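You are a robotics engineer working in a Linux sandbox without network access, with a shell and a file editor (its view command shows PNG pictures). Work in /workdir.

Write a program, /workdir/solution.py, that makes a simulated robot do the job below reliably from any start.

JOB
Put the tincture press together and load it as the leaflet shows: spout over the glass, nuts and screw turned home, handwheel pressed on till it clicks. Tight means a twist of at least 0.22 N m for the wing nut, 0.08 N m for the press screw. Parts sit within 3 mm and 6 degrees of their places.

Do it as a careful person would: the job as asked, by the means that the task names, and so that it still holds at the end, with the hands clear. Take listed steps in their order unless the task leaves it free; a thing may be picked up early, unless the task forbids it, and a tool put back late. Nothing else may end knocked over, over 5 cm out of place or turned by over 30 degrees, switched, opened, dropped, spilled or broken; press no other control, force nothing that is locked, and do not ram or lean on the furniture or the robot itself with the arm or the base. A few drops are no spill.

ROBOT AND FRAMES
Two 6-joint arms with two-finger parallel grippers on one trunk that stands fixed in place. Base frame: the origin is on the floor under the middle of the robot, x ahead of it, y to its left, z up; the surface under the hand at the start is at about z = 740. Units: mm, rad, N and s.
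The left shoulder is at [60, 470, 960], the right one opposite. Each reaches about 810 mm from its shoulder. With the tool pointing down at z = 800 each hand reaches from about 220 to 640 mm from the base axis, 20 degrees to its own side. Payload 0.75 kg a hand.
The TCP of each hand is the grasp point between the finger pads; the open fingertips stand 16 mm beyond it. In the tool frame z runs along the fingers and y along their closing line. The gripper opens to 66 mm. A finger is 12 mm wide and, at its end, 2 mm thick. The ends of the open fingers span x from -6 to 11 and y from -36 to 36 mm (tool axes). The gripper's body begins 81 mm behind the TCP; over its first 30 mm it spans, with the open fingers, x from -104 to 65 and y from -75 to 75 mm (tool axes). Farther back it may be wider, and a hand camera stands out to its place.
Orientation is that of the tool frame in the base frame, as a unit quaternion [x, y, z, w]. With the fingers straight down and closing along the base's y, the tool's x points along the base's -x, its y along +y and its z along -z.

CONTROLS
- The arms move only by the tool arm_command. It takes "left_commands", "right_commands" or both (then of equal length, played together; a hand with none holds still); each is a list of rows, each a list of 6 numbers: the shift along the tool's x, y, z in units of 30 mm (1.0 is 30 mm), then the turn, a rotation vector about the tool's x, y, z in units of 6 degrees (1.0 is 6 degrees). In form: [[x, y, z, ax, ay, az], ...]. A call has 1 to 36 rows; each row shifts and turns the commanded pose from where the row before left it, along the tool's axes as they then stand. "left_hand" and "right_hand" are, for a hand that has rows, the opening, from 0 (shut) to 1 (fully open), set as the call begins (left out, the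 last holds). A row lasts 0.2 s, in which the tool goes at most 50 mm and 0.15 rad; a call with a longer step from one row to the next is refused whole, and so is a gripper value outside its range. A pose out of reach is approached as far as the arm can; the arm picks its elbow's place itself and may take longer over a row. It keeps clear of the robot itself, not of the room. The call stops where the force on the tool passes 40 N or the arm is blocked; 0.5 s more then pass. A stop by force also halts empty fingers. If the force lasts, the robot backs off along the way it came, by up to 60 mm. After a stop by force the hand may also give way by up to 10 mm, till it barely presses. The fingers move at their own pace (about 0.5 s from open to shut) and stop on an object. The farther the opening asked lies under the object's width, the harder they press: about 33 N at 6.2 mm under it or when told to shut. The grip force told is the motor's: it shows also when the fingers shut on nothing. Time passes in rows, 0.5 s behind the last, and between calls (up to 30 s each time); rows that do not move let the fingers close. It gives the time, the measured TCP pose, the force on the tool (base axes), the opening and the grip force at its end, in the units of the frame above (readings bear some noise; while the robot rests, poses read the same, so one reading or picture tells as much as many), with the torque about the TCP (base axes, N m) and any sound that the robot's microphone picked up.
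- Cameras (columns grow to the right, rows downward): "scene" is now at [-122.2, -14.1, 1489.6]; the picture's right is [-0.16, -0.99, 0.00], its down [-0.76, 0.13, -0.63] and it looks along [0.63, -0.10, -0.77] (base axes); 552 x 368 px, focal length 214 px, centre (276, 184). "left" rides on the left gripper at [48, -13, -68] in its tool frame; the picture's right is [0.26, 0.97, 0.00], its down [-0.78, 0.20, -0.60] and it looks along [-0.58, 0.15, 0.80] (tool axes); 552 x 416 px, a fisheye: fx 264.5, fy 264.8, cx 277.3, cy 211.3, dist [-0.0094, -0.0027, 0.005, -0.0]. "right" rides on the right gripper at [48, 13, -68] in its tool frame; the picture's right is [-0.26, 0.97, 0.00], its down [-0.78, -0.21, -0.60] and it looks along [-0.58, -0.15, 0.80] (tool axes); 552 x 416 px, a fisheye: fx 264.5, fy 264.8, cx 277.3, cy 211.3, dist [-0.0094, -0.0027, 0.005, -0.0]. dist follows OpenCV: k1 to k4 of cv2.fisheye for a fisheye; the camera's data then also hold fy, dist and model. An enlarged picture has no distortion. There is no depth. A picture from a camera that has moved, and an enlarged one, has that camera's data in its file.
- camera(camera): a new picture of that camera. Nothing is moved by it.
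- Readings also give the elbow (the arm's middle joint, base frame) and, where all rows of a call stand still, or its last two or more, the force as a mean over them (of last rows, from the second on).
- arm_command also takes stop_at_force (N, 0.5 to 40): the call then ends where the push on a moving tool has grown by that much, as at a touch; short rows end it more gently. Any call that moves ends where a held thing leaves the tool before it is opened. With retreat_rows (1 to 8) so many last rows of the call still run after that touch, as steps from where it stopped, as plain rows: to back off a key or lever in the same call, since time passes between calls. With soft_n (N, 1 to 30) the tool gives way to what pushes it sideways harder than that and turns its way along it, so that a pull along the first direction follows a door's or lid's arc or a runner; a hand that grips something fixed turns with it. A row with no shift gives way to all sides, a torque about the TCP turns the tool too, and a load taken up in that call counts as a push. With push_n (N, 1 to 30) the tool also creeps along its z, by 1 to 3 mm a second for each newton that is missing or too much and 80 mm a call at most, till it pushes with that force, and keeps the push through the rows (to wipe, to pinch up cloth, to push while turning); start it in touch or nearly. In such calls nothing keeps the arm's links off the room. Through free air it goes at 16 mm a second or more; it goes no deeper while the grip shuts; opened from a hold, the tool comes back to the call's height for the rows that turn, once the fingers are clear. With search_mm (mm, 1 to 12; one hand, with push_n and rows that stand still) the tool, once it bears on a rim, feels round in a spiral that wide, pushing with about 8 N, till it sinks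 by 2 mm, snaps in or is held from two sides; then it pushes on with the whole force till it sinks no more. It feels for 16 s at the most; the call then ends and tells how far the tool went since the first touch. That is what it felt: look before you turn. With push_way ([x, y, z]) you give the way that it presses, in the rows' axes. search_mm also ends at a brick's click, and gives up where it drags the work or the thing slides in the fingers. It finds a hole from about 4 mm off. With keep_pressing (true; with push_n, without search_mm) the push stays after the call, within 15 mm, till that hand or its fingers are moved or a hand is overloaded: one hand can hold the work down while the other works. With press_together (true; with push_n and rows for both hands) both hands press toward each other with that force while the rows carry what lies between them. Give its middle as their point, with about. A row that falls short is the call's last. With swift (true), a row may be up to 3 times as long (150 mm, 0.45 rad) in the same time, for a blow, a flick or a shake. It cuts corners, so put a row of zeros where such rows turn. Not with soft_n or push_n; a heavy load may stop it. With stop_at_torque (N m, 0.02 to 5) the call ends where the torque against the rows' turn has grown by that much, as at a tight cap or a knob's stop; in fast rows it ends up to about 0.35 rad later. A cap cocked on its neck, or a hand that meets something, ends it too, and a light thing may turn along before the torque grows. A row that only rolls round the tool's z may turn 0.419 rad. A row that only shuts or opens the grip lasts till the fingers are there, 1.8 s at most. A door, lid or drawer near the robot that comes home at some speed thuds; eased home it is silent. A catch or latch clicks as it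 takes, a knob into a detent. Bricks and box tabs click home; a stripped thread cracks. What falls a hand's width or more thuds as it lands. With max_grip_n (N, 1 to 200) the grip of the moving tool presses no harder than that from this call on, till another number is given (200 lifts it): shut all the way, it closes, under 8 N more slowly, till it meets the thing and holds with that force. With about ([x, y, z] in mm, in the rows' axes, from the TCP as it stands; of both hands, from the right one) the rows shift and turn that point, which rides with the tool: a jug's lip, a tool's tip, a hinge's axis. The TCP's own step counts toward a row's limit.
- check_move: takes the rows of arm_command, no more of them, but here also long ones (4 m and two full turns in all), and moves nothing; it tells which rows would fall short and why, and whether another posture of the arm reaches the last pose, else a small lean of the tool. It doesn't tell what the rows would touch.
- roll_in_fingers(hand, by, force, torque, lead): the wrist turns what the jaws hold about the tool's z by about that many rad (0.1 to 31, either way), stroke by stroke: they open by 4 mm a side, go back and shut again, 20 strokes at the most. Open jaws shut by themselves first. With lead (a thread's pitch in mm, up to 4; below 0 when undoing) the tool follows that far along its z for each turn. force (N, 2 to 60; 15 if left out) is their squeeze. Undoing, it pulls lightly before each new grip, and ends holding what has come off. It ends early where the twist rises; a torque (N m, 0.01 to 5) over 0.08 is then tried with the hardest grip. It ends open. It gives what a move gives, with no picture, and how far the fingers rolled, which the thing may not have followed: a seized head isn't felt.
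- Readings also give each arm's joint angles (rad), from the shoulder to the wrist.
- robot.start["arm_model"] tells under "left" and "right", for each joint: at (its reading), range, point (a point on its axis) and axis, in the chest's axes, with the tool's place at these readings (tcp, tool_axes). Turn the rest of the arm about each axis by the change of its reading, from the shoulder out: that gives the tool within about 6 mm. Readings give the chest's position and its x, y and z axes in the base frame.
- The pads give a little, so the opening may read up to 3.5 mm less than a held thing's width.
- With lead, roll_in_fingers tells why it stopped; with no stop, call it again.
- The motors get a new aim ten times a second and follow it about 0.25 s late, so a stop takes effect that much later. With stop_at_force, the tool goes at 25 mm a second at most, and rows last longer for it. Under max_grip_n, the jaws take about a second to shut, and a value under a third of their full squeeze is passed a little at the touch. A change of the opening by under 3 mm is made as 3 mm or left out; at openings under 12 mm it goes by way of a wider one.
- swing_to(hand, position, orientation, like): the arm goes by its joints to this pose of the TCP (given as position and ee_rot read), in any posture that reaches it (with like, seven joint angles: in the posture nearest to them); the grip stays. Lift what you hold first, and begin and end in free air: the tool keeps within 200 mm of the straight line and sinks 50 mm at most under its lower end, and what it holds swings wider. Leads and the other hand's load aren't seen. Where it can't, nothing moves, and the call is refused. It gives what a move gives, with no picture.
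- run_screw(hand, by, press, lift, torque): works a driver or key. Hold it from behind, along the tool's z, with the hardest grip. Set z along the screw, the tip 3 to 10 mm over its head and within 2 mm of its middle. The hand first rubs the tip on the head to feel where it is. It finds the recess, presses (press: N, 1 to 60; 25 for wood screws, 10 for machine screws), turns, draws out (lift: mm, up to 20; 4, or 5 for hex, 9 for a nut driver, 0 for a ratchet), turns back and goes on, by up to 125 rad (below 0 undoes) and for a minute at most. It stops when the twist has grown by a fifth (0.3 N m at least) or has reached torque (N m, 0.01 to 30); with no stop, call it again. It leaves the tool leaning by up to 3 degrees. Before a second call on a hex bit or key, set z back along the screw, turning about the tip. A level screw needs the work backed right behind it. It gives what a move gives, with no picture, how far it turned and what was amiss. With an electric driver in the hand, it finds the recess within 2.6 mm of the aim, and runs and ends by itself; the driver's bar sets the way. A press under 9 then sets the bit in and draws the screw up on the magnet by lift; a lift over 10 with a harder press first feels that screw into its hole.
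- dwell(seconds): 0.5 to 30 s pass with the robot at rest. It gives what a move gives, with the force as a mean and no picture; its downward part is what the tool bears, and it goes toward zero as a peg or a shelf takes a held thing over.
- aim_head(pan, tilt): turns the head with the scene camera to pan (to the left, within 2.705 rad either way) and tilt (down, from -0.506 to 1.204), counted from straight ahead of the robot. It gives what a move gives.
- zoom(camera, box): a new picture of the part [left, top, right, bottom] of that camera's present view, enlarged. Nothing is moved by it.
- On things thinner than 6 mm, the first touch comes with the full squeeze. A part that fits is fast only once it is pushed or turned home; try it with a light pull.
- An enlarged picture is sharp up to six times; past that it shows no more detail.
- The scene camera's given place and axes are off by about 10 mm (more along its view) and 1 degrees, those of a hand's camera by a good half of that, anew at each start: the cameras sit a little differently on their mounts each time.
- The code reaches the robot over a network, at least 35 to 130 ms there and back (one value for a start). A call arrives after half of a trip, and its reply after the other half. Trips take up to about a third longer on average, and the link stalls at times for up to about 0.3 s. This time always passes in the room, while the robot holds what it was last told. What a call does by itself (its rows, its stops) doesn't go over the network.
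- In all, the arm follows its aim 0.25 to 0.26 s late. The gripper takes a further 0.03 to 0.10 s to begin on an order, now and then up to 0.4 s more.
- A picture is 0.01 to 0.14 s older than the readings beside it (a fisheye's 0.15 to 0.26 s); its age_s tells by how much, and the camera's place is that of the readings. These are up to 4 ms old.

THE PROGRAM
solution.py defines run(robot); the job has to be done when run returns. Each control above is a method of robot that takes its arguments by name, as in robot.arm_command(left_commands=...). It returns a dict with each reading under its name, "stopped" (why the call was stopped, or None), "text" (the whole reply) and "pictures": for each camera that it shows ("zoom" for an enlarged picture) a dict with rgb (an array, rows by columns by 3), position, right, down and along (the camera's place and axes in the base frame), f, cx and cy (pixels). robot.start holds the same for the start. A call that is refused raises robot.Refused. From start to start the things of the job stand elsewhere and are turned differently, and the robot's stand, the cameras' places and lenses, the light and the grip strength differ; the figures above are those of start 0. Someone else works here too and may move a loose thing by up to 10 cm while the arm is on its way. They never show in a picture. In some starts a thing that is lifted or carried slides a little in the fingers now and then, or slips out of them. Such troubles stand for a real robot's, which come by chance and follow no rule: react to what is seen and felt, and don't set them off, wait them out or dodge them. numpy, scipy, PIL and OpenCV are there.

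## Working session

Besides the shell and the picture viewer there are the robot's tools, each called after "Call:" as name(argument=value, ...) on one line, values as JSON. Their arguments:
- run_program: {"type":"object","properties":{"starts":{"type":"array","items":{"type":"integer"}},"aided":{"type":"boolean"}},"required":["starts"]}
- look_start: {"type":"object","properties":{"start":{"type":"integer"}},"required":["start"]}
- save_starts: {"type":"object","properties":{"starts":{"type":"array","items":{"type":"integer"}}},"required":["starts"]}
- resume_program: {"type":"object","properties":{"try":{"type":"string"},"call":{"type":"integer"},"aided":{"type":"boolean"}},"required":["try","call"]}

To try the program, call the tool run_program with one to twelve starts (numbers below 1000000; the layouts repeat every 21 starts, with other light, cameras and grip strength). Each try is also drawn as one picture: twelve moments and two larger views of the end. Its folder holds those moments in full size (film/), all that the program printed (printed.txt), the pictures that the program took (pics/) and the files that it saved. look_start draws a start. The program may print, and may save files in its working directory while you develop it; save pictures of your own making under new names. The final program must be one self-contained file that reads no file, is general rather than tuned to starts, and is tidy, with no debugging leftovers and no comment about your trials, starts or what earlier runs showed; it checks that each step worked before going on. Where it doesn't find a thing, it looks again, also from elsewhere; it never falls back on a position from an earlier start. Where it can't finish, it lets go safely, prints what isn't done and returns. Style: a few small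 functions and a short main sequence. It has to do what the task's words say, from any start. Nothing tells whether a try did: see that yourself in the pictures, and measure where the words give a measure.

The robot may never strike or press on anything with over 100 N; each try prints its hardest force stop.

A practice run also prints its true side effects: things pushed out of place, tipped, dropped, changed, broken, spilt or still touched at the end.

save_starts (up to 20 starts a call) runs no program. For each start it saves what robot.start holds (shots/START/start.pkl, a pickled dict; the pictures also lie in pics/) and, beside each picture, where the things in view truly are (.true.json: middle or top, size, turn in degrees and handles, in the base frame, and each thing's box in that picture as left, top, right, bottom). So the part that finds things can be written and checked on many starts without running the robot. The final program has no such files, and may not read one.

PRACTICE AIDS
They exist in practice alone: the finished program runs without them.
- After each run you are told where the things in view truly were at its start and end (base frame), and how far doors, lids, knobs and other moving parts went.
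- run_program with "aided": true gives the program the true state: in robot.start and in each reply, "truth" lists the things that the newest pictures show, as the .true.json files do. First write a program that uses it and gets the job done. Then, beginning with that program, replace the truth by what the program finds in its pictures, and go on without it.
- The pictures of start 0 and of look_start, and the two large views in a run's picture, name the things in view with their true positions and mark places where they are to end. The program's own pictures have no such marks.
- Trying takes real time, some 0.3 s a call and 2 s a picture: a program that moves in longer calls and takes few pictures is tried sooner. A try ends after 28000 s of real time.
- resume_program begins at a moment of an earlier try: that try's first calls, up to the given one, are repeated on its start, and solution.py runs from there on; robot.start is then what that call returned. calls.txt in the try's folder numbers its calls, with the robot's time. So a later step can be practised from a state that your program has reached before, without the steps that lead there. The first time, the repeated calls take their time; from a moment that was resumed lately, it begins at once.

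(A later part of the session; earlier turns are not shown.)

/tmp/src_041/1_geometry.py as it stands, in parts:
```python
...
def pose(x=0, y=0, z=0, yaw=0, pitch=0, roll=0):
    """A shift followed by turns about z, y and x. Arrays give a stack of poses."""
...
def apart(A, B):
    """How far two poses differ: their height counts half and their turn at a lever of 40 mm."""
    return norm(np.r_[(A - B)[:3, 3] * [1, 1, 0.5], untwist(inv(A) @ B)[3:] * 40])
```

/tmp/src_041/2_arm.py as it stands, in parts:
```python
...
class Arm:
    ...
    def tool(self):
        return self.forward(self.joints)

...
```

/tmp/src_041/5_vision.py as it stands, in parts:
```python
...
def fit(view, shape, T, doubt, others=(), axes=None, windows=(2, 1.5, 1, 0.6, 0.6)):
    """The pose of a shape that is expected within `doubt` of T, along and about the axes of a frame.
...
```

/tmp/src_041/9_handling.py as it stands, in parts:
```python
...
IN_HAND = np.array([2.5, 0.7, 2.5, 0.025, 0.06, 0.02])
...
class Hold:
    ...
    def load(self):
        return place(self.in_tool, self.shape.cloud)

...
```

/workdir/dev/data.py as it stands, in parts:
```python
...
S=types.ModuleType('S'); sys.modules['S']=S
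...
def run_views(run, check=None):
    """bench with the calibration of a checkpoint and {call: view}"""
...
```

```bash
cd /workdir; cat dev/ed.py; cat dev/t56.py; cat nn.sh; cat dev/all.py dev/note.py dev/tell.py; cat dev/harness.py; cat dev/names.py
```

```text
def sub(f,a,b,n=1):
    f='/workdir/src/'+f if '/' not in f else '/workdir/'+f
    s=open(f).read(); assert s.count(a)>=1,(f,a); open(f,'w').write(s.replace(a,b) if n==0 else s.replace(a,b,n))
def cut(f,a,b,new):
    f='/workdir/src/'+f; s=open(f).read(); i=s.index(a); j=s.index(b,i) if b else len(s); open(f,'w').write(s[:i]+new+s[j:])
from data import *
for run in sys.argv[1:]:
    b=load_bench(run,'step11'); part=b.screw; t=b.terrain(part); goals=b.base.pose@pose(z=part.drop)@part.seats
    tilt=np.array([np.arcsin(g.tool[2,0]) for g in SCREW.grasps]).round(2)
    for arm in b.arms:
        c=efforts(arm,SCREW.grasps,np.concatenate([[part.pose],goals]),t); tot=c[0]+c[1:].min(0)
        if np.isfinite(tot.min()): print(run,arm.name,{float(k):round(float(min(tot[tilt==k].min(),999))) for k in np.unique(tilt)})
#!/bin/bash
# nn.sh run [from to] : outline of the notes, or all of them between two calls
f=/workdir/runs/$1/notes.txt
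if [ -z "$2" ]; then grep -E "^[0-9]+ (plan|SETBACK|SLID|slid|post|search|CHECKPOINT step)|Error" $f | grep -v "CHECK" | cut -c1-${W:-130}; else awk -v a=$2 -v b=$3 '$1>=a && $1<=b' $f | grep -v CHECKPOINT | cut -c1-${W:-150}; fi

plain_run, PlainBench = run, Bench
def whole(b):
    global Bench
    Bench = lambda robot: b
    plain_run(None)
def work(bench, first):
    if first < 2: persist(bench, bring_base_near)
    for n, part in list(enumerate(bench.parts))[max(first - 2, 0):]:
        checkpoint(bench, "step%d" % (n + 2)); persist(bench, mount, part)
    for arm in bench.arms: bench.park(arm)
run = wrap(whole)

NOTES = []; CHECKS = {}; FIRST = [0]; DEG = np.array([1, 1, 1, 57.3, 57.3, 57.3])
def calls(): return FIRST[0] + len(LOG.log) - 1
def note(*a):
    NOTES.append(' '.join(str(np.round(x, 1)) if isinstance(x, np.ndarray) else str(x) for x in (calls(),) + a))
def snapshot(b):
    h = b.hold
    return dict(call=calls(), beyond=b.beyond.astype(np.float16)[::4, ::4], inside=b.inside.astype(np.float16)[::2, ::2], bases=list(b.bases), seat=b.wheel.seat, seats=[p.seat for p in b.parts], holder_shift=b.holder_shift.copy(),
                sightings=[(b.arms.index(v.arm), v.read, v.in_tool, T, n) for v, T, n in b.sightings],
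                arms=[{k: np.copy(v) for k, v in vars(a).items() if k in ('offsets', 'mount_error', 'sag', 'aim', 'plan', 'way', 'fingers_seen', 'heard_snap')} for a in b.arms],
                parts=[(p.pose, p.mounted, p.lost) for p in b.everything],
                hold=h and (b.arms.index(h.arm), b.parts.index(h.part), h.grasp.__dict__, h.in_tool, h.origin))
def restore(b, st):
    import types
    for a, d in zip(b.arms, st['arms']): vars(a).update(d)
    for p, (T, m, l) in zip(b.everything, st['parts']): p.pose, p.mounted, p.lost = T, m, l
    b.beyond = st['beyond'].astype(np.float32).repeat(4, 0).repeat(4, 1); b.bases = st['bases']; b.inside = st['inside'].astype(np.float32).repeat(2, 0).repeat(2, 1) if 'inside' in st else b.inside; b.wheel.seat = st['seat']; b.holder_shift = st.get('holder_shift', np.zeros(2))
    for p, T in zip(b.parts, st.get('seats', [])): p.seat = T
    b.sightings = [(types.SimpleNamespace(arm=b.arms[a], read=r, in_tool=i), T, n) for a, r, i, T, n in st['sightings']]
    if st['hold']:
        a, p, g, T, o = st['hold']; h = b.hold = Hold.__new__(Hold)
        h.arm, h.part, h.grasp, h.shape, h.in_tool, h.origin = b.arms[a], b.parts[p], Grasp(**g), b.parts[p].shape, T, o
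def checkpoint(b, name): CHECKS[name] = snapshot(b); note('CHECKPOINT', name)
def wrap(body, resume=None):
    """resume: (run folder, checkpoint name or None)"""
    def run(robot):
        global LOG
        t0 = time.time(); LOG = Logged(robot); origin = robot.start
        if resume:
            folder = '/workdir/runs/' + resume[0]
            whole = pickle.load(open(folder + '/state.pkl', 'rb')); st = whole['checks'][resume[1]] if resume[1] else whole
            FIRST[0] = st['call']; origin = whole['origin']
            now = LOG.start; LOG.start = origin; b = Bench(LOG); LOG.start = now
            for a in b.arms: a.take(now if 'left_position' in now else origin)
            restore(b, st)
        else: b = Bench(LOG)
        try: body(b)
        except Exception: import traceback; NOTES.append(traceback.format_exc()); print(NOTES[-1].splitlines()[-1])
        LOG.save(); open('notes.txt', 'w').write('\n'.join(NOTES) + '\n')
        pickle.dump(dict(snapshot(b), checks=CHECKS, origin=origin), open('state.pkl', 'wb'))
        print('real %d' % (time.time() - t0), sum('SETBACK' in n for n in NOTES), 'setbacks', resource.getrusage(0).ru_maxrss // 1000, 'MB')
    return run
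def tell(arm, goal, tag):
    t = arm.reply['text']; snd = [l for l in t.splitlines() if any(w in l.lower() for w in ('heard',))]
    note(tag, (arm.tool - goal)[:3, 3], 'roll %.3f aim %.3f' % (arm.side * arm.read[5], arm.side * arm.aim[5]), arm.force, 'tq %.2f' % arm.torque, 'gap', arm.gap, 't', arm.reply['time'], arm.reply['stopped'] or '', *snd)


# ================================================================ development harness
import pickle, time, os, sys, resource
from PIL import Image
np.set_printoptions(precision=2, suppress=True, linewidth=220)
class Logged:
    def __init__(s, robot):
        s.r = robot; s.start = robot.start; s.Refused = robot.Refused; s.log = [('start', {}, s.slim(robot.start))]; s.truth = {}; s.note(robot.start)
    def slim(s, out):
        return {k: (v if k != 'pictures' else {c: {a: b for a, b in p.items() if a != 'rgb'} for c, p in v.items()}) for k, v in out.items()}
    def note(s, out):
        for t in out.get('truth') or []: s.truth[t['name']] = t
    def __getattr__(s, name):
        def call(**kw):
            out = getattr(s.r, name)(**kw); s.log.append((name, kw, s.slim(out))); s.note(out); return out
        return call
    def save(s): pickle.dump(s.log, open('log.pkl', 'wb'))
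import dis, builtins, sys, types
sys.path.insert(0,'/workdir'); import solution
def walk(c):
    for i in dis.get_instructions(c):
        if i.opname=='LOAD_GLOBAL' and not hasattr(solution,i.argval) and not hasattr(builtins,i.argval) and i.argval!='LOG': print('undefined',i.argval,'in',c.co_name)
    for k in c.co_consts:
        if isinstance(k,types.CodeType): walk(k)
walk(compile(open('/workdir/solution.py').read(),'s','exec'))
```

```bash
cd /workdir; ls runs | tail -22; grep -h "hand press screw" runs/04[02]*/printed.txt | head -80
```

```text
038_start22
039_start22
040_start42
040_start44
040_start46
040_start47
040_start49
040_start52
040_start53
040_start54
040_start58
040_start59
042_start43
042_start45
042_start48
042_start50
042_start51
042_start55
042_start57
042_start60
042_start62
042_start79
```

```bash
cd /workdir; grep "hand press screw" runs/04[02]*/notes.txt | sed 's/runs.//; s/.notes.txt//' | cut -c1-130 | head -90; grep "plan press screw" runs/04[02]*/notes.txt | sed 's/runs.//; s/.notes.txt//'| cut -c1-140
```

```text
040_start42:790 hand press screw 0.78 gap 20.8 [-1.7 -0.  -1.2 -0.4  0.2 -0.1]
040_start42:792 hand press screw 0.81 gap 20.8 [-1.8 -0.1 -1.  -0.4  0.3 -0. ]
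040_start42:797 hand press screw 0.78 gap 20.8 [-1.7 -0.1 -1.1 -0.4  0.4 -0. ]
040_start44:910 hand press screw 0.64 gap 20.9 [-1.5 -0.3 -2.2 -0.1 -0.4  0. ]
040_start44:912 hand press screw 0.71 gap 20.9 [-1.6 -0.4 -1.7 -0.1 -0.5  0.1]
040_start44:916 hand press screw 0.67 gap 20.9 [-1.5 -0.5 -1.8 -0.1 -0.3  0.4]
040_start46:752 hand press screw 0.90 gap 20.8 [-1.7 -0.2 -3.1 -1.  -0.   0.3]
040_start46:754 hand press screw 0.91 gap 20.8 [-1.5 -0.2 -3.1 -1.  -0.   0.2]
040_start46:759 hand press screw 0.88 gap 20.8 [-1.2 -0.2 -3.6 -0.9 -0.   0.4]
040_start47:739 hand press screw 0.79 gap 20.9 [ 1.8  0.1 -0.4 -0.2  0.3  0. ]
040_start47:741 hand press screw 0.72 gap 20.9 [ 1.7  0.1 -0.3 -0.2  0.3 -0.1]
040_start47:745 hand press screw 0.80 gap 20.9 [ 1.7  0.1 -0.3 -0.2  0.4 -0. ]
040_start49:904 hand press screw 0.75 gap 20.6 [ 2.5 -0.3 -0.8 -1.1  0.3 -0.7]
040_start49:907 hand press screw 0.85 gap 20.6 [ 2.6 -0.3 -0.9 -1.1  0.1 -0.6]
040_start49:910 hand press screw 0.80 gap 20.6 [ 2.6 -0.3 -0.9 -1.2  0.1 -0.6]
040_start52:879 hand press screw 0.73 gap 20.8 [-0.4 -0.5  0.5 -0.8  0.1 -0.2]
040_start52:881 hand press screw 0.70 gap 20.8 [-0.2 -0.6  0.2 -0.7  0.7  0.6]
040_start52:886 hand press screw 0.73 gap 20.8 [-0.2 -0.6  0.1 -0.6  0.2  0.5]
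040_start53:747 hand press screw 0.75 gap 20.9 [-0.8 -0.2 -1.1 -0.9  0.1  0.2]
040_start53:749 hand press screw 0.85 gap 20.9 [-0.8 -0.2 -1.2 -0.9  0.   0.1]
040_start53:752 hand press screw 0.84 gap 20.9 [-0.7 -0.2 -1.3 -0.9 -0.   0.3]
040_start54:823 hand press screw 0.83 gap 20.8 [ 0.2 -0.  -1.1  0.9 -0.2  0.7]
040_start54:825 hand press screw 0.81 gap 20.8 [ 0.2 -0.1 -1.1  0.9 -0.   0.8]
040_start54:830 hand press screw 0.82 gap 20.8 [ 0.2 -0.1 -1.   0.8  0.   0.7]
040_start59:762 hand press screw 0.78 gap 21.0 [-0.3 -0.4 -0.2 -0.1  1.   0.3]
040_start59:764 hand press screw 0.71 gap 21.0 [-0.4 -0.5 -0.1  0.1  0.7  0.3]
040_start59:768 hand press screw 0.69 gap 21.0 [-0.3 -0.5 -0.2 -0.   0.7  0.3]
042_start43:770 hand press screw 0.76 gap 20.8 [ 1.6 -0.5 -2.  -0.5 -0.7 -0.5]
042_start43:772 hand press screw 0.70 gap 20.8 [ 1.5 -0.6 -2.  -0.6 -0.8 -0.5]
042_start43:777 hand press screw 0.74 gap 20.8 [ 1.5 -0.5 -2.1 -1.  -0.4 -0.7]
042_start43:782 hand press screw 0.77 gap 20.8 [ 1.5 -0.5 -2.  -1.  -0.4 -0.7]
042_start45:844 hand press screw 0.80 gap 20.8 [-1.5  0.1  0.8  0.3 -0.1 -0. ]
042_start45:846 hand press screw 0.73 gap 20.8 [-1.   0.2  0.1  0.6 -0.7  0.2]
042_start45:852 hand press screw 0.78 gap 20.8 [-0.8  0.4 -0.4  0.5 -0.8 -0.1]
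042_start45:855 hand press screw 0.78 gap 20.8 [-0.8  0.4 -0.2  0.5 -0.6 -0.1]
042_start48:789 hand press screw 0.82 gap 20.9 [ 0.3  0.  -2.8 -2.   0.7 -0.8]
042_start48:791 hand press screw 0.73 gap 20.9 [-0.4  0.  -2.  -1.9  2.5 -1. ]
042_start48:797 hand press screw 0.71 gap 20.9 [-0.4  0.  -1.8 -2.   2.5 -1.2]
042_start48:801 hand press screw 0.75 gap 20.9 [-0.2  0.1 -2.1 -2.   2.3 -1.3]
042_start48:815 hand press screw 0.47 gap 20.9 [ 3.6  0.1 -0.8 -2.4  0.  -0.8]
042_start51:897 hand press screw 0.83 gap 20.8 [ 1.   0.4  0.6  0.1  0.8 -0.5]
042_start51:899 hand press screw 0.55 gap 20.8 [ 1.3  0.4  0.2  0.2  0.1 -0.8]
042_start51:903 hand press screw 0.67 gap 20.8 [ 1.5  0.5 -0.4 -0.2  0.6 -2.2]
042_start51:909 hand press screw 0.68 gap 20.8 [ 1.3  0.4  0.2  0.2  0.1 -0.3]
042_start51:914 hand press screw 0.74 gap 20.8 [ 1.3  0.5  0.1 -0.3  1.  -1.9]
042_start55:867 hand press screw 0.84 gap 20.9 [-1.7  0.2 -2.4  0.1 -0.6 -0.6]
042_start55:869 hand press screw 0.86 gap 20.9 [-1.5  0.3 -2.6 -0.2 -1.  -1.1]
042_start55:874 hand press screw 0.89 gap 20.9 [-1.3  0.3 -2.8  0.1 -1.2 -0.6]
042_start57:782 hand press screw 0.76 gap 20.7 [ 1.1 -0.3 -0.5 -0.9 -0.1 -0.2]
042_start57:784 hand press screw 0.85 gap 20.7 [ 1.1 -0.4 -0.6 -0.9  0.2  0.1]
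042_start57:788 hand press screw 0.87 gap 20.7 [ 1.1 -0.4 -0.6 -0.9  0.3  0. ]
042_start60:764 hand press screw 0.71 gap 20.7 [ 0.9 -0.2 -1.1 -0.9 -0.1 -0.7]
042_start60:766 hand press screw 0.73 gap 20.7 [ 1.2 -0.   1.2 -0.3 -0.2 -0.1]
042_start60:769 hand press screw 0.74 gap 20.7 [ 1.1  0.   1.5 -0.4 -0.  -0.4]
042_start62:801 hand press screw 0.55 gap 20.7 [-0.4 -0.  -1.4 -0.1  0.4  0.3]
042_start62:804 hand press screw 0.81 gap 20.7 [-0.5 -0.1 -1.3  0.1  0.3  1. ]
042_start62:809 hand press screw 0.78 gap 20.7 [-0.4 -0.1 -1.3  0.1  0.3  1. ]
042_start79:868 hand press screw 0.62 gap 20.9 [ 0.4 -0.3 -2.2 -0.6  0.4  0.3]
042_start79:870 hand press screw 0.51 gap 20.9 [ 0.7 -0.4 -2.4 -0.5 -0.3  0.5]
042_start79:875 hand press screw 0.50 gap 20.9 [ 0.6 -0.5 -2.3 -0.4 -0.1  0.7]
040_start42:779 plan press screw right [ 470.9 -269.2] goal [327.1 -48.9 891.8] cost 0+3+0 tilt 0.00
040_start44:901 plan press screw right [ 599.1 -161.8] goal [347.1 -42.7 891.5] cost 5+5+0 tilt 0.40
040_start46:112 plan press screw right [ 481.5 -134.2] goal [ 450.3 -116.2  744.9] cost 0+0+0 tilt 0.00
040_start46:742 plan press screw right [ 452.4 -116. ] goal [358.9  81.4 894.1] cost 7+11+0 tilt 0.60
040_start47:729 plan press screw right [ 596.3 -295.5] goal [ 341.9 -102.7  893.2] cost 2+2+0 tilt 0.20
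040_start49:892 plan press screw right [ 639.8 -109.2] goal [330.2  31.2 892.9] cost 10+10+0 tilt 0.80
040_start52:867 plan press screw right [ 603.4 -228.4] goal [ 422.  -221.1  892.6] cost 6+2+0 tilt 0.21
040_start53:737 plan press screw right [ 558.  -282.1] goal [ 370.2 -142.8  893.7] cost 0+0+0 tilt 0.00
040_start54:814 plan press screw right [ 472.5 -217.4] goal [330.1 -46.4 892.7] cost 0+4+0 tilt 0.01
040_start59:751 plan press screw right [ 405.9 -186.2] goal [340.9  84.2 893.2] cost 7+9+0 tilt 0.60
042_start43:758 plan press screw right [ 442.9 -218.4] goal [326.7  86.7 893.5] cost 7+8+0 tilt 0.59
042_start45:835 plan press screw right [ 422.8 -178. ] goal [285.1  50.3 892.9] cost 5+5+0 tilt 0.39
042_start48:779 plan press screw right [ 454.6 -147.4] goal [316.2 104.8 892.4] cost 7+10+0 tilt 0.60
042_start48:829 plan press screw right [ 459.6 -156.9] goal [316.5 105.7 893.1] cost 7+11+0 tilt 0.60
042_start50:144 plan press screw right [ 573.8 -291.2] goal [ 542.6 -273.2  744.5] cost 1+0+0 tilt 0.01
042_start51:134 plan press screw right [ 553.3 -239.6] goal [ 571.3 -208.4  744.4] cost 2+3+0 tilt 0.21
042_start51:886 plan press screw right [ 571.3 -210.5] goal [ 382.1 -123.6  893. ] cost 2+2+0 tilt 0.20
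042_start55:228 plan press screw right [560.7 -85.9] goal [ 542.7 -117.1  743. ] cost 6+5+0 tilt 0.40
042_start55:856 plan press screw right [ 542.6 -115.8] goal [365.3  96.5 892.5] cost 10+10+0 tilt 0.80
042_start57:773 plan press screw right [ 416.9 -330.8] goal [ 396.4 -110.6  893.4] cost 0+2+0 tilt 0.00
042_start60:752 plan press screw right [ 522.2 -233.9] goal [293.1 -49.  894.5] cost 0+0+0 tilt 0.00
042_start62:791 plan press screw right [ 485.4 -230.4] goal [359.7 -84.2 893.6] cost 0+1+0 tilt 0.01
042_start79:859 plan press screw right [ 562.4 -201.6] goal [ 387.4 -140.5  892.6] cost 3+2+0 tilt 0.20
```

```bash
cd /workdir; ./nn.sh 042_start48 779 860; grep -h -B1 "search" runs/04[02]*/notes.txt | cut -c1-140 | head -120
```

```text
779 measure wing nut left 0.66 [ -0.4   1.1   0.2  -0.1  -0.1 -14.2] [65.3 38.5 34.9 34.6 32.5]
779 SITS wing nut [1.1 1.3 0.4 0. ] 1.3
779 SITS wing nut [1.1 1.3 0.4 0. ] 1.3
779 SITS press screw [287.6 128.4   0.5   0. ] -132.4
779 plan press screw right [ 454.6 -147.4] goal [316.2 104.8 892.4] cost 7+10+0 tilt 0.60
783 measure press screw right 0.76 [-0.1  1.2  0.4  0.2 -0.   0.1] 
785 measure press screw right 0.78 [-0.8 -0.5  0.6 -0.2  0.6  0.6] 
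786 at [0.4 0.2 2.2 0.4 0.2 0.2] [-3.8 -1.   1.4]
789 hand press screw 0.82 gap 20.9 [ 0.3  0.  -2.8 -2.   0.7 -0.8]
791 hand press screw 0.73 gap 20.9 [-0.4  0.  -2.  -1.9  2.5 -1. ]
792 measure base right 0.84 [-0.4  0.4  1.1 -0.2  0.2 -0.2] 
792 off [-0.2  2.1  6.6  0.8 -1.1  0.8]
797 hand press screw 0.71 gap 20.9 [-0.4  0.  -1.8 -2.   2.5 -1.2]
798 measure base right 0.87 [-0.1  0.1 -0.   0.  -0.  -0. ] 
798 off [ 0.2 -1.7 -1.2 -0.3  0.3 -0.2]
801 hand press screw 0.75 gap 20.9 [-0.2  0.1 -2.1 -2.   2.3 -1.3]
802 measure base right 0.91 [ 0.1 -0.1 -0.2 -0.  -0.   0. ] 
802 off [-0.5 -0.2  2.2 -0.3  0.2  0.1]
803 depth 54.2 [-1.6 -0.4 56.1] [ 6.4 12.9  3. ]
804 depth 45.1 [-1.3  0.2 56.6] [ 5.7 10.2  5.2]
805 search [-3.  4. 54.] [ 0.1 -3.8  7.7] : [-1.1, 3.8, -2.8]
806 depth 43.0 [ 1.1  5.7 52.8] [ 1.4  0.3 14.7]
807 search [ 1.3  2.3 51.6] [3.8 2.8 9.7] : [-0.1, -3.2, -1.7]
808 depth 40.6 [-1.1 -0.5 51.2] [ 6.1  6.5 13.5]
809 search [-0.7 -7.1 50.1] [-1.6 -6.3  4.4] : [0.7, -6.4, -1.7]
810 depth 39.1 [-3.6  6.9 46.1] [ 3.9  5.  16.5]
811 search [-3.5  0.1 46.1] [-2.5 -6.6  3.9] : [-0.3, -6.8, -0.7]
812 depth 35.1 [-1.3  2.7 46.1] [ 4.7  7.6 11.8]
813 search [ 1.5  4.8 35.8] [0.2 1.3 0.5] : [3.0, 1.9, -9.3]
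813 SETBACK the press screw does not go down
815 hand press screw 0.47 gap 20.9 [ 3.6  0.1 -0.8 -2.4  0.  -0.8]
818 depth 30.6 [-1.2  0.3 30.1] [-2.4 -1.4  0.5]
819 depth 19.1 [-0.4  0.7 19.2] [ 0.5 -0.4  1.3]
820 depth 8.2 [-3.9  7.4 15.8] [-2.5  0.   7.7]
821 search [  5.5  -9.9 -49.8] [2.5 1.3 1.7] : [9.1, -17.2, -65.6]
829 SITS press screw [299.  177.9   0.1   0. ] -181.9
829 plan press screw right [ 459.6 -156.9] goal [316.5 105.7 893.1] cost 7+11+0 tilt 0.60
832 measure press screw right 0.11 [-8.9 -1.3 -2.5 -0.  -0.1 13. ] 
832 SETBACK the press screw is not where it was
839 measure press screw right 0.39 [-30.4  -3.3   1.1  -0.2  -0.  168.5] [36.3 33.3 32.4 30.  27.8]
841 measure holder right 0.79 [ 7.4  7.2  2.6 -0.   0.   3.8] 
841 measure holder right 0.79 [ 0.  -0.   0.1 -0.   0.   0. ] 
843 measure press screw right 0.36 [ -8.6 -18.   -0.1   0.1  -0.1  44.8] [31.1 28.6 26.  25.9 25. ]
843 SETBACK the press screw cannot be found
850 measure press screw right 0.47 [-24.6 -13.1   0.4  -0.    0.   44.8] [44.4 38.  37.6 35.1 35.1]
852 measure holder right 0.84 [ 0.4 -0.3 -0.2 -0.   0.   0.1] 
852 measure holder right 0.84 [-0.  -0.   0.  -0.   0.1  0. ] 
854 measure press screw right 0.26 [ -6.8 -14.3  -0.4  -0.1  -0.1 158.1] [25.2 25.2 25.  24.5 24.5]
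854 SETBACK the press screw cannot be found
654 depth 10.3 [ 1.  -0.6 16.8] [ 1.5 -0.1  6.6]
655 search [ 2.3 -0.5  5. ] [-4.7  1.   4.6] : [1.1, 0.5, -2.4]
--
922 depth 12.5 [-1.8  0.9 18.3] [0.6 0.9 0.6]
923 search [-0.  -0.  14.2] [ 7.5 12.   5.1] : [-0.3, -0.5, -0.7]
--
461 depth 10.9 [ 0.6 -0.8 16.7] [ 5.  -4.4  1.8]
462 search [ 0.3 -1.4  7. ] [12.1 -9.2  8.3] : [-0.1, 0.0, -2.1]
--
623 depth 12.0 [ 0.1  0.8 17.8] [1.9 7.2 5.3]
624 search [ 1.  -1.4  6.4] [0.4 1.  1. ] : [0.8, -1.7, -10.6]
--
849 depth 0.5 [-0.5 -0.   6.1] [3.7 8.3 3.2]
850 search [-0.2 -1.2  1.1] [-0.2  0.3  3.1] : [-0.2, -0.8, -5.7]
--
362 depth 2.6 [ 0.7 -2.1  8.4] [ 1.6 -0.2  5.5]
363 search [-0.2 -1.  -0.8] [ 2.1 -3.9  1.8] : [-0.9, 0.3, -8.2]
--
751 depth 14.2 [-0.2 -0.  18.1] [1.5 1.2 0.4]
752 search [ 0.4 -1.  13.6] [ 6.5  8.9 10.8] : [-0.3, -0.4, -0.9]
--
588 depth 15.7 [-0.1  0.5 21.6] [ 3.1  6.2 -0.3]
589 search [-0.7 -1.2 -0.3] [-4.2 -2.7  6.2] : [-0.4, -1.7, -0.8]
--
613 depth 9.8 [-1.   1.  19.9] [-0.2  0.3 17. ]
614 search [ 0.8 -0.3 10.9] [2.1 4.8 3.8] : [1.8, -1.1, -9.1]
--
615 depth 5.5 [ 0.7  0.6 10.8] [-3.3 -7.2  2.9]
616 search [ 1.2 -0.1  7.9] [1.1 2.4 7. ] : [-0.1, -1.2, -1.7]
--
765 depth 11.7 [ 0.7 -3.3 17.8] [ 0.8 -2.2  9.6]
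766 search [ 0.4 -1.4 10.1] [ 1.3 -2.2  1.4] : [0.0, 1.9, -7.0]
--
738 depth 10.6 [ 0.1  0.7 18.1] [-0.6 -1.  16.7]
739 search [2.7 0.2 8.6] [-0.3  0.1  0.3] : [2.3, -0.4, -10.1]
--
241 depth -2.5 [ 0.6 -3.7  5.8] [0.1 1.2 0.8]
242 search [ 1.2 -1.9 -2.2] [ 6.9 -9.   3.9] : [0.0, 1.4, -2.9]
--
336 depth 3.6 [ 0.7  2.3 12.5] [-3.4 -5.5 16.8]
337 search [ 4.3  4.4 12.1] [0.8 6.5 7.4] : [4.3, 2.1, 0.1]
--
338 depth 1.1 [ 4.6  1.5 12.6] [-3.4  1.8 24. ]
339 search [ 6.4  6.9 13. ] [-2.6 -7.6  6.4] : [2.2, 5.1, 0.2]
--
340 depth 2.0 [ 2.4  5.8 10.1] [-1.1 -4.3 22.4]
341 search [ 5.8 10.4 11.7] [-2.1  3.7 10.1] : [3.0, 3.9, 0.7]
--
342 depth 0.7 [ 2.   3.  11.2] [ 0.4  5.3 15.3]
343 search [ 4.6 -6.9 11.7] [3.  5.6 6.9] : [2.3, -9.2, 1.0]
--
824 depth 0.5 [ 0.3 -0.2  9.1] [ 2.1  3.  13.4]
825 search [-1.6 -6.2  7.6] [ 2.4  4.6 11.6] : [-2.3, -5.4, -0.1]
--
826 depth 0.5 [-0.4 -1.9  8.6] [-3.6 -5.  15. ]
827 search [ -1.  -13.7   0.4] [0.7 0.3 2.5] : [-0.6, -11.8, -7.8]
--
994 depth 0.7 [-0.5  1.4  8.2] [ 1.3  0.5 14.8]
995 search [-1.   0.2  1.1] [0.4 1.  3.1] : [-1.0, -1.0, -6.8]
--
432 depth -2.5 [ 0.5 -0.8  2.6] [ 1.7 -0.7  3. ]
433 search [-1.2  1.9 -0.8] [ 14.1 -18.5   3.5] : [-1.2, 3.5, -0.6]
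--
556 depth 11.4 [ 1.1  0.2 17.3] [ 0.  -1.8  4.9]
557 search [ 0.8 -0.6  8.8] [-1.1 -3.8 -0.8] : [-0.1, -1.3, -8.7]
--
480 depth 28.4 [ 0.  -0.3 35.3] [-1.9  1.3  9.1]
481 search [-3.3  0.8 26.1] [ 0.1  1.  -0.1] : [-2.7, 1.0, -9.1]
--
482 depth 15.1 [ 1. -1. 26.] [-8.1 11.7 10. ]
483 search [ 1.7  0.8 15.5] [-0.2  0.4 -2.1] : [1.1, 2.0, -11.0]
--
859 depth 0.5 [-1.1  1.1  6.4] [3.  0.1 9.1]
860 search [-1.8 -0.5  0.7] [-2.3 -2.7  0.6] : [-0.9, -1.3, -5.7]
--
454 depth 27.1 [ 0.7  0.2 36.3] [5.7 8.9 6. ]
455 search [-0.7 -2.   1.8] [-0.8 -1.7 -0.5] : [-1.3, -2.8, -34.6]
--
865 depth 0.5 [-0.5  0.3  8.6] [-2.6 -4.3  7.8]
866 search [ 0.1 -0.8  2.2] [-0.2 -1.8  2.1] : [0.6, -1.2, -7.0]
--
507 depth 9.1 [ 0.1  0.6 12.7] [ 0.1 -0.2  2.3]
508 search [ 2.3 -5.4 -0.5] [ 4.6 14.2  7. ] : [1.6, -5.6, 0.0]
--
535 depth 28.3 [-0.5 -0.4 34.1] [4.2 6.7 3.3]
536 search [-0.5  0.4  0.1] [0.6 2.8 0.8] : [0.8, 0.3, -34.4]
--
804 depth 45.1 [-1.3  0.2 56.6] [ 5.7 10.2  5.2]
805 search [-3.  4. 54.] [ 0.1 -3.8  7.7] : [-1.1, 3.8, -2.8]
--
806 depth 43.0 [ 1.1  5.7 52.8] [ 1.4  0.3 14.7]
807 search [ 1.3  2.3 51.6] [3.8 2.8 9.7] : [-0.1, -3.2, -1.7]
--
808 depth 40.6 [-1.1 -0.5 51.2] [ 6.1  6.5 13.5]
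809 search [-0.7 -7.1 50.1] [-1.6 -6.3  4.4] : [0.7, -6.4, -1.7]
--
810 depth 39.1 [-3.6  6.9 46.1] [ 3.9  5.  16.5]
811 search [-3.5  0.1 46.1] [-2.5 -6.6  3.9] : [-0.3, -6.8, -0.7]
--
812 depth 35.1 [-1.3  2.7 46.1] [ 4.7  7.6 11.8]
813 search [ 1.5  4.8 35.8] [0.2 1.3 0.5] : [3.0, 1.9, -9.3]
--
820 depth 8.2 [-3.9  7.4 15.8] [-2.5  0.   7.7]
821 search [  5.5  -9.9 -49.8] [2.5 1.3 1.7] : [9.1, -17.2, -65.6]
--
921 depth 14.1 [ 0.9 -0.3 18.3] [1.1 2.1 1.2]
922 search [-0.6 -0.8 13.6] [9.3 8.7 8.9] : [-0.5, -0.3, -1.1]
--
877 depth 43.8 [-0.4  1.  48.3] [0.8 0.9 2.1]
878 search [-0.5  1.5 13.2] [-0.4 -1.2  0.1] : [-0.9, -0.6, -3.6]
--
974 depth 2.1 [1.2 0.2 6.1] [ 4.8 12.9  3.4]
975 search [ 0.7 -0.5 -1.1] [ 3.9 12.6 11. ] : [-0.1, -0.6, -0.5]
--
621 depth 11.7 [-0.1  0.8 19.7] [ 1.   0.  13.6]
622 search [ 1.9 -2.2  9. ] [-0.2  0.2  1.6] : [1.7, -3.0, -10.8]
--
866 depth 2.1 [-0.5  0.5  9.4] [4.4 4.9 7.3]
867 search [ 0.1 -0.7  2. ] [-0.1 -1.6  2. ] : [0.7, -1.3, -6.8]
--
```

```bash
cd /workdir; cat dev/data.py; cat dev/t55.py; ls dev/t5*.py dev/t6*.py 2>/dev/null; cat dev/t57.py 2>/dev/null | head -40
```

```text
import sys, pickle, json, glob, os, time
sys.path.insert(0,'/workdir')
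import numpy as np, cv2
from PIL import Image
import types
S=types.ModuleType('S'); sys.modules['S']=S
exec(compile(''.join(open(f).read() for f in sorted(glob.glob('/workdir/src/*.py'))),'S','exec'),S.__dict__)
from S import *
np.set_printoptions(precision=2, suppress=True, linewidth=220)
def picture(f):
    p=json.load(open(f.replace('.png','.json'))); p['rgb']=np.array(Image.open(f).convert('RGB')); return p
class Stub: pass
def load_run(run):
    """arms, views (with .file, .call) of a logged run"""
    log=pickle.load(open(run+'/log.pkl','rb')); r=Stub()
    if log[0][0]=='start': r.start=dict(log[0][2]); log=log[1:]
    else: r.start=pickle.load(open('/workdir/shots/%s/start.pkl'%run.split('start')[-1],'rb'))
    r.start['pictures']={h:picture(f'{run}/pics/000_{h}.png') for h in ('left','right')}
    arms={h:Arm(r,h) for h in ('left','right')}
    files=[f for f in sorted(glob.glob(run+'/pics/*.png'),key=lambda f:int(os.path.basename(f).split('_')[0])) if '/000_' not in f]; views=[]; k=0
    for i,(name,kw,out) in enumerate(log):
        if 'left_position' in out:
            for a in arms.values(): a.take(out)
        if name in('camera','zoom'):
            if kw['camera']!='scene':
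                v=View(arms[kw['camera']],picture(files[k])); v.file=files[k]; v.call=i+1; v.truth=out.get('truth'); views.append(v)
            k+=1
    return arms,views,log
def truths(s):
    T=[]
    for c in ('scene','left','right'):
        for t in json.load(open(f'/workdir/shots/{s}/pics/000_{c}.true.json'))['things']:
            if not any(u['name']==t['name'] and u['centre']==t['centre'] for u in T): T.append(t)
    return T
KEY={'base':'BASE','glass':'GLASS','pan':'PAN','disc':'DISC','sleeve':'SLEEVE','bundle':'BUNDLE','plate':'PLATE','crossbar':'BAR','nut':'NUT','screw':'SCREW','handwheel':'WHEEL','holder':'HOLDER'}
def true_pose(t):
    k=KEY.get(t['name'].split()[-1])
    if not k: return None,None
    sh=getattr(S,k); T=pose(*t['centre'][:2],TABLE,np.radians(t['yaw']))
    if k=='PAN': T=T@pose(y=18)
    if k=='NUT': T=T@LYING
    if k=='SCREW': T=T@pose(z=8)
    return sh,T
def overlay(v,items,scale=1.0,gamma=0.8):
    im=cv2.resize((255*v.rgb**gamma).astype(np.uint8),None,fx=scale,fy=scale,interpolation=cv2.INTER_CUBIC)
    for i,(sh,T) in enumerate(items):
        _,uv,_=v.outline(sh,T,[o for j,o in enumerate(items) if j!=i])
        for u in uv: cv2.circle(im,tuple(np.round(((u+.5)*scale-.5)*16).astype(int).tolist()),18,[(255,0,255),(0,255,0),(0,255,255),(255,255,0)][i%4],-1,cv2.LINE_AA,4)
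    return im
def sheet(ims,cols,out='/workdir/pics/a.png'):
    h=max(i.shape[0] for i in ims); w=max(i.shape[1] for i in ims); R=-(-len(ims)//cols); o=np.zeros((R*h,cols*w,3),np.uint8)
    for k,i in enumerate(ims):
        if i.ndim==2: i=np.dstack([i]*3)
        o[k//cols*h:k//cols*h+i.shape[0],k%cols*w:k%cols*w+i.shape[1]]=i
    Image.fromarray(o).save(out)
STARTS=[0,2,3,4,5,7,9,11,13,14,15,17]
S.pickle=pickle; exec(open('/workdir/dev/note.py').read(),S.__dict__); DEG=S.DEG
def load_bench(run, check=None):
    whole=pickle.load(open('/workdir/runs/%s/state.pkl'%run,'rb')); st=whole['checks'][check] if check else whole
    r=Stub(); r.start=whole['origin']; b=Bench(r); S.restore(b,st)
    for a in b.arms: a.read=a.plan
    return b
def true_bench(s):
    r=Stub(); r.start=pickle.load(open('/workdir/shots/%s/start.pkl'%s,'rb')); b=Bench(r)
    for t in truths(s):
        sh,T=true_pose(t)
        for p in b.everything:
            if p.shape is sh and p.lost: b.put(p,T); break
    if b.holder.lost and not b.screw.lost: b.put(b.holder,b.screw.pose@pose(z=-8))
    if b.screw.lost and not b.holder.lost: b.put(b.screw,b.holder.pose@pose(z=8))
    m=min(p.corners[:,0].min() for p in b.everything if not p.lost)
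    b.mark_out(np.float32(MAP_X-max(e for e in (170,206,256,264) if e<=m+(4 if e<260 else -25))))
    return b
S.note=lambda *a: print(*[np.round(x,1) if isinstance(x,np.ndarray) else x for x in a]); S.checkpoint=lambda *a: None
def run_views(run, check=None):
    """bench with the calibration of a checkpoint and {call: view}"""
    b=load_bench(run,check); R='/workdir/runs/'+run; log=pickle.load(open(R+'/log.pkl','rb')); off=pickle.load(open(R+'/state.pkl','rb'))['call']-(len(log)-1)
    files=iter(f for f in sorted(glob.glob(R+'/pics/*.png'),key=lambda f:int(os.path.basename(f).split('_')[0])) if '/000_' not in f); todo={}; last=log[0][2]
    for i,(name,kw,out) in enumerate(log):
        if 'left_position' in out: last=out
        if name in('camera','zoom'): todo[i+off]=(kw['camera'],next(files),last)
    def get(c):
        cam,f,state=todo[c]; a=b.arms[cam=='right']; a.take(state); return View(a,picture(f))
    get.calls=list(todo); return b,get
from data import *
import re
name=sys.argv[1]
for d in sorted(glob.glob('/workdir/runs/04[0-9]_start*')):
    run=os.path.basename(d); w=pickle.load(open(d+'/state.pkl','rb')); st=w['checks'].get(name+' held')
    if not st: continue
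    a,p,g,T,o=st['hold']; b=load_bench(run,name+' held'); eye=(inv(T)@b.arms[a].camera)[:3,3]
    N=[l for l in open(d+'/notes.txt').read().splitlines() if l[:1].isdigit() and int(l.split()[0])>=st['call']-1]
    k=next((i for i,l in enumerate(N) if 'SITS' in l and i>3 or 'SETBACK' in l),len(N)); N=N[:k+1]
    hands=[l for l in N if ' hand ' in l]; v=np.array(re.findall(r'-?\d+\.\d*',hands[-1]),float)
    print(run[:3],run[9:],'tilt %5.2f'%(np.arcsin(g['tool'][2,0])),'eye off axis %3.0f'%norm(eye[:2]),'sup',v[0],v[2:].round(1),'searches',[re.sub(r'\s+',' ',l.split(':')[-1]) for l in N if 'search' in l][:3],'SETBACK' in N[-1])
dev/t5.py
dev/t50.py
dev/t51.py
dev/t52.py
dev/t53.py
dev/t54.py
dev/t55.py
dev/t56.py
dev/t57.py
dev/t58.py
dev/t6.py
from data import *
b,get=run_views('042_start48','press screw held'); h=b.hold; arm=h.arm; ims=[]
for c in (789,797,815):
    v=get(c); pads=v.tool@pose(z=8); T0=v.tool@inv(h.grasp.tool)
    for sw in (0,-.3,.3):
        T,s=fit(v,SCREW,pads@pose(pitch=sw)@inv(pads)@T0,3*IN_HAND,axes=pads); print(c,sw,round(s,2),untwist(inv(v.tool)@T@h.grasp.tool)*DEG)
        if c==815: ims.append(overlay(v,[(SCREW,T)],0.8))
    T,s=fit(v,SCREW,T0,IN_HAND*[1,1,1,0,0,0],axes=pads); print(c,'frozen',round(s,2),untwist(inv(v.tool)@T@h.grasp.tool)*DEG)
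    if c==797: ims.append(overlay(v,[(SCREW,T)],0.8))
sheet(ims,4)
```

```bash
cd /workdir/dev; python3 t57.py; grep -h " hand " ../runs/04[02]*/notes.txt | awk '{for(i=1;i<=NF;i++) if($i=="gap"){print $(i-1)}}' | sort -n | awk '{c[int($1*10)]++} END{for(k in c) print k/10, c[k]}' | sort -n
```

```text
789 0 0.75 [-0.19  0.07 -2.06 -1.98  2.45 -1.37]
789 -0.3 0.74 [ 0.42 -0.05 -2.93  0.44 -4.23  0.88]
789 0.3 0.75 [-0.24  0.06 -1.99 -1.92  2.61 -1.43]
789 frozen 0.67 [-0.02 -0.08 -2.38 -0.19  0.    0.27]
797 0 0.76 [ 0.05 -0.01 -2.63 -1.66  0.82 -0.47]
797 -0.3 0.67 [ 0.2  -0.06 -2.9  -3.25 -1.35 -0.95]
797 0.3 0.7 [-0.51 -0.04 -1.75 -1.88  2.96 -0.85]
797 frozen 0.65 [-0.15 -0.12 -2.34 -0.32  0.    0.46]
815 0 0.56 [ 10.61   0.2  -10.71  -0.52 -11.46  -0.08]
815 -0.3 0.7 [ 11.2    0.32 -11.41   0.74 -14.     0.72]
815 0.3 0.21 [ 2.01 -1.89  9.45 -1.42  1.57 -4.19]
815 frozen 0.23 [ 2.83  1.34  1.43  0.55 -0.   -0.8 ]
0.2 4
0.3 4
0.4 13
0.5 49
0.6 85
0.7 271
0.8 369
0.9 157
1 5
```

```bash
cd /workdir/dev; cat > t59.py <<'E'
from data import *
S.note=lambda *a: None
for d in sorted(glob.glob('/workdir/runs/04[0-9]_start*'))[int(sys.argv[1])::2]:
    run=os.path.basename(d); w=pickle.load(open(d+'/state.pkl','rb'))
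    N=[l for l in open(d+'/notes.txt').read().splitlines() if ' hand ' in l and l[:1].isdigit()]
    for name,st in w['checks'].items():
        if not name.endswith(' held') or 'bundle' in name: continue
        ls=[l for l in N if st['call']<=int(l.split()[0])<st['call']+12 and name[:-5] in l and float(l.split('gap')[0].split()[-1])<0.7]
        if not ls: continue
        b,get=run_views(run,name); h=b.hold
        for l in ls[:2]:
            c=int(l.split()[0]); v=get(c); pads=v.tool@pose(z=8); T0=v.tool@h.in_tool
            T,s=fit(v,h.shape,T0,IN_HAND,axes=pads); out=[]
            for sw in (0,-.3,.3,-.6,.6):
                o,sh=fit(v,h.shape,pads@pose(pitch=sw)@inv(pads)@T0,3*IN_HAND,axes=pads); dd=norm(((inv(o)-inv(T0))@pads)[:3,3])
                if sh-dd/100>s+0.05: out.append((round(sh,2),round(dd,1),round(apart(o,T),1),'old' if sh-dd/50>s+0.1 else 'NEW'))
            if out: print(run,c,name,round(s,2),[tuple(map(str,o)) for o in out],flush=True)
E
(python3 t59.py 0 > /tmp/a0 2>&1 &  python3 t59.py 1 > /tmp/a1 2>&1; wait); cat /tmp/a0 /tmp/a1
```

```text
040_start49 759 wing nut held 0.69 [('0.75', '0.2', '0.4', 'NEW')]
042_start43 295 glass held 0.61 [('0.69', '0.3', '1.8', 'NEW')]
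042_start43 863 handwheel held 0.61 [('0.69', '0.6', '0.8', 'NEW')]
042_start51 899 press screw held 0.58 [('0.69', '0.1', '2.1', 'old')]
042_start51 903 press screw held 0.63 [('0.74', '0.6', '1.0', 'NEW')]
042_start62 801 press screw held 0.55 [('0.65', '0.6', '1.5', 'NEW')]
040_start59 768 press screw held 0.73 [('0.8', '0.4', '5.6', 'NEW')]
042_start45 386 pan held 0.58 [('0.64', '0.4', '1.0', 'NEW')]
042_start79 557 crossbar held 0.66 [('0.71', '0.3', '0.4', 'NEW')]
042_start79 868 press screw held 0.57 [('0.64', '0.1', '0.7', 'NEW')]
042_start79 957 handwheel held 0.63 [('0.7', '0.8', '1.6', 'NEW')]
```

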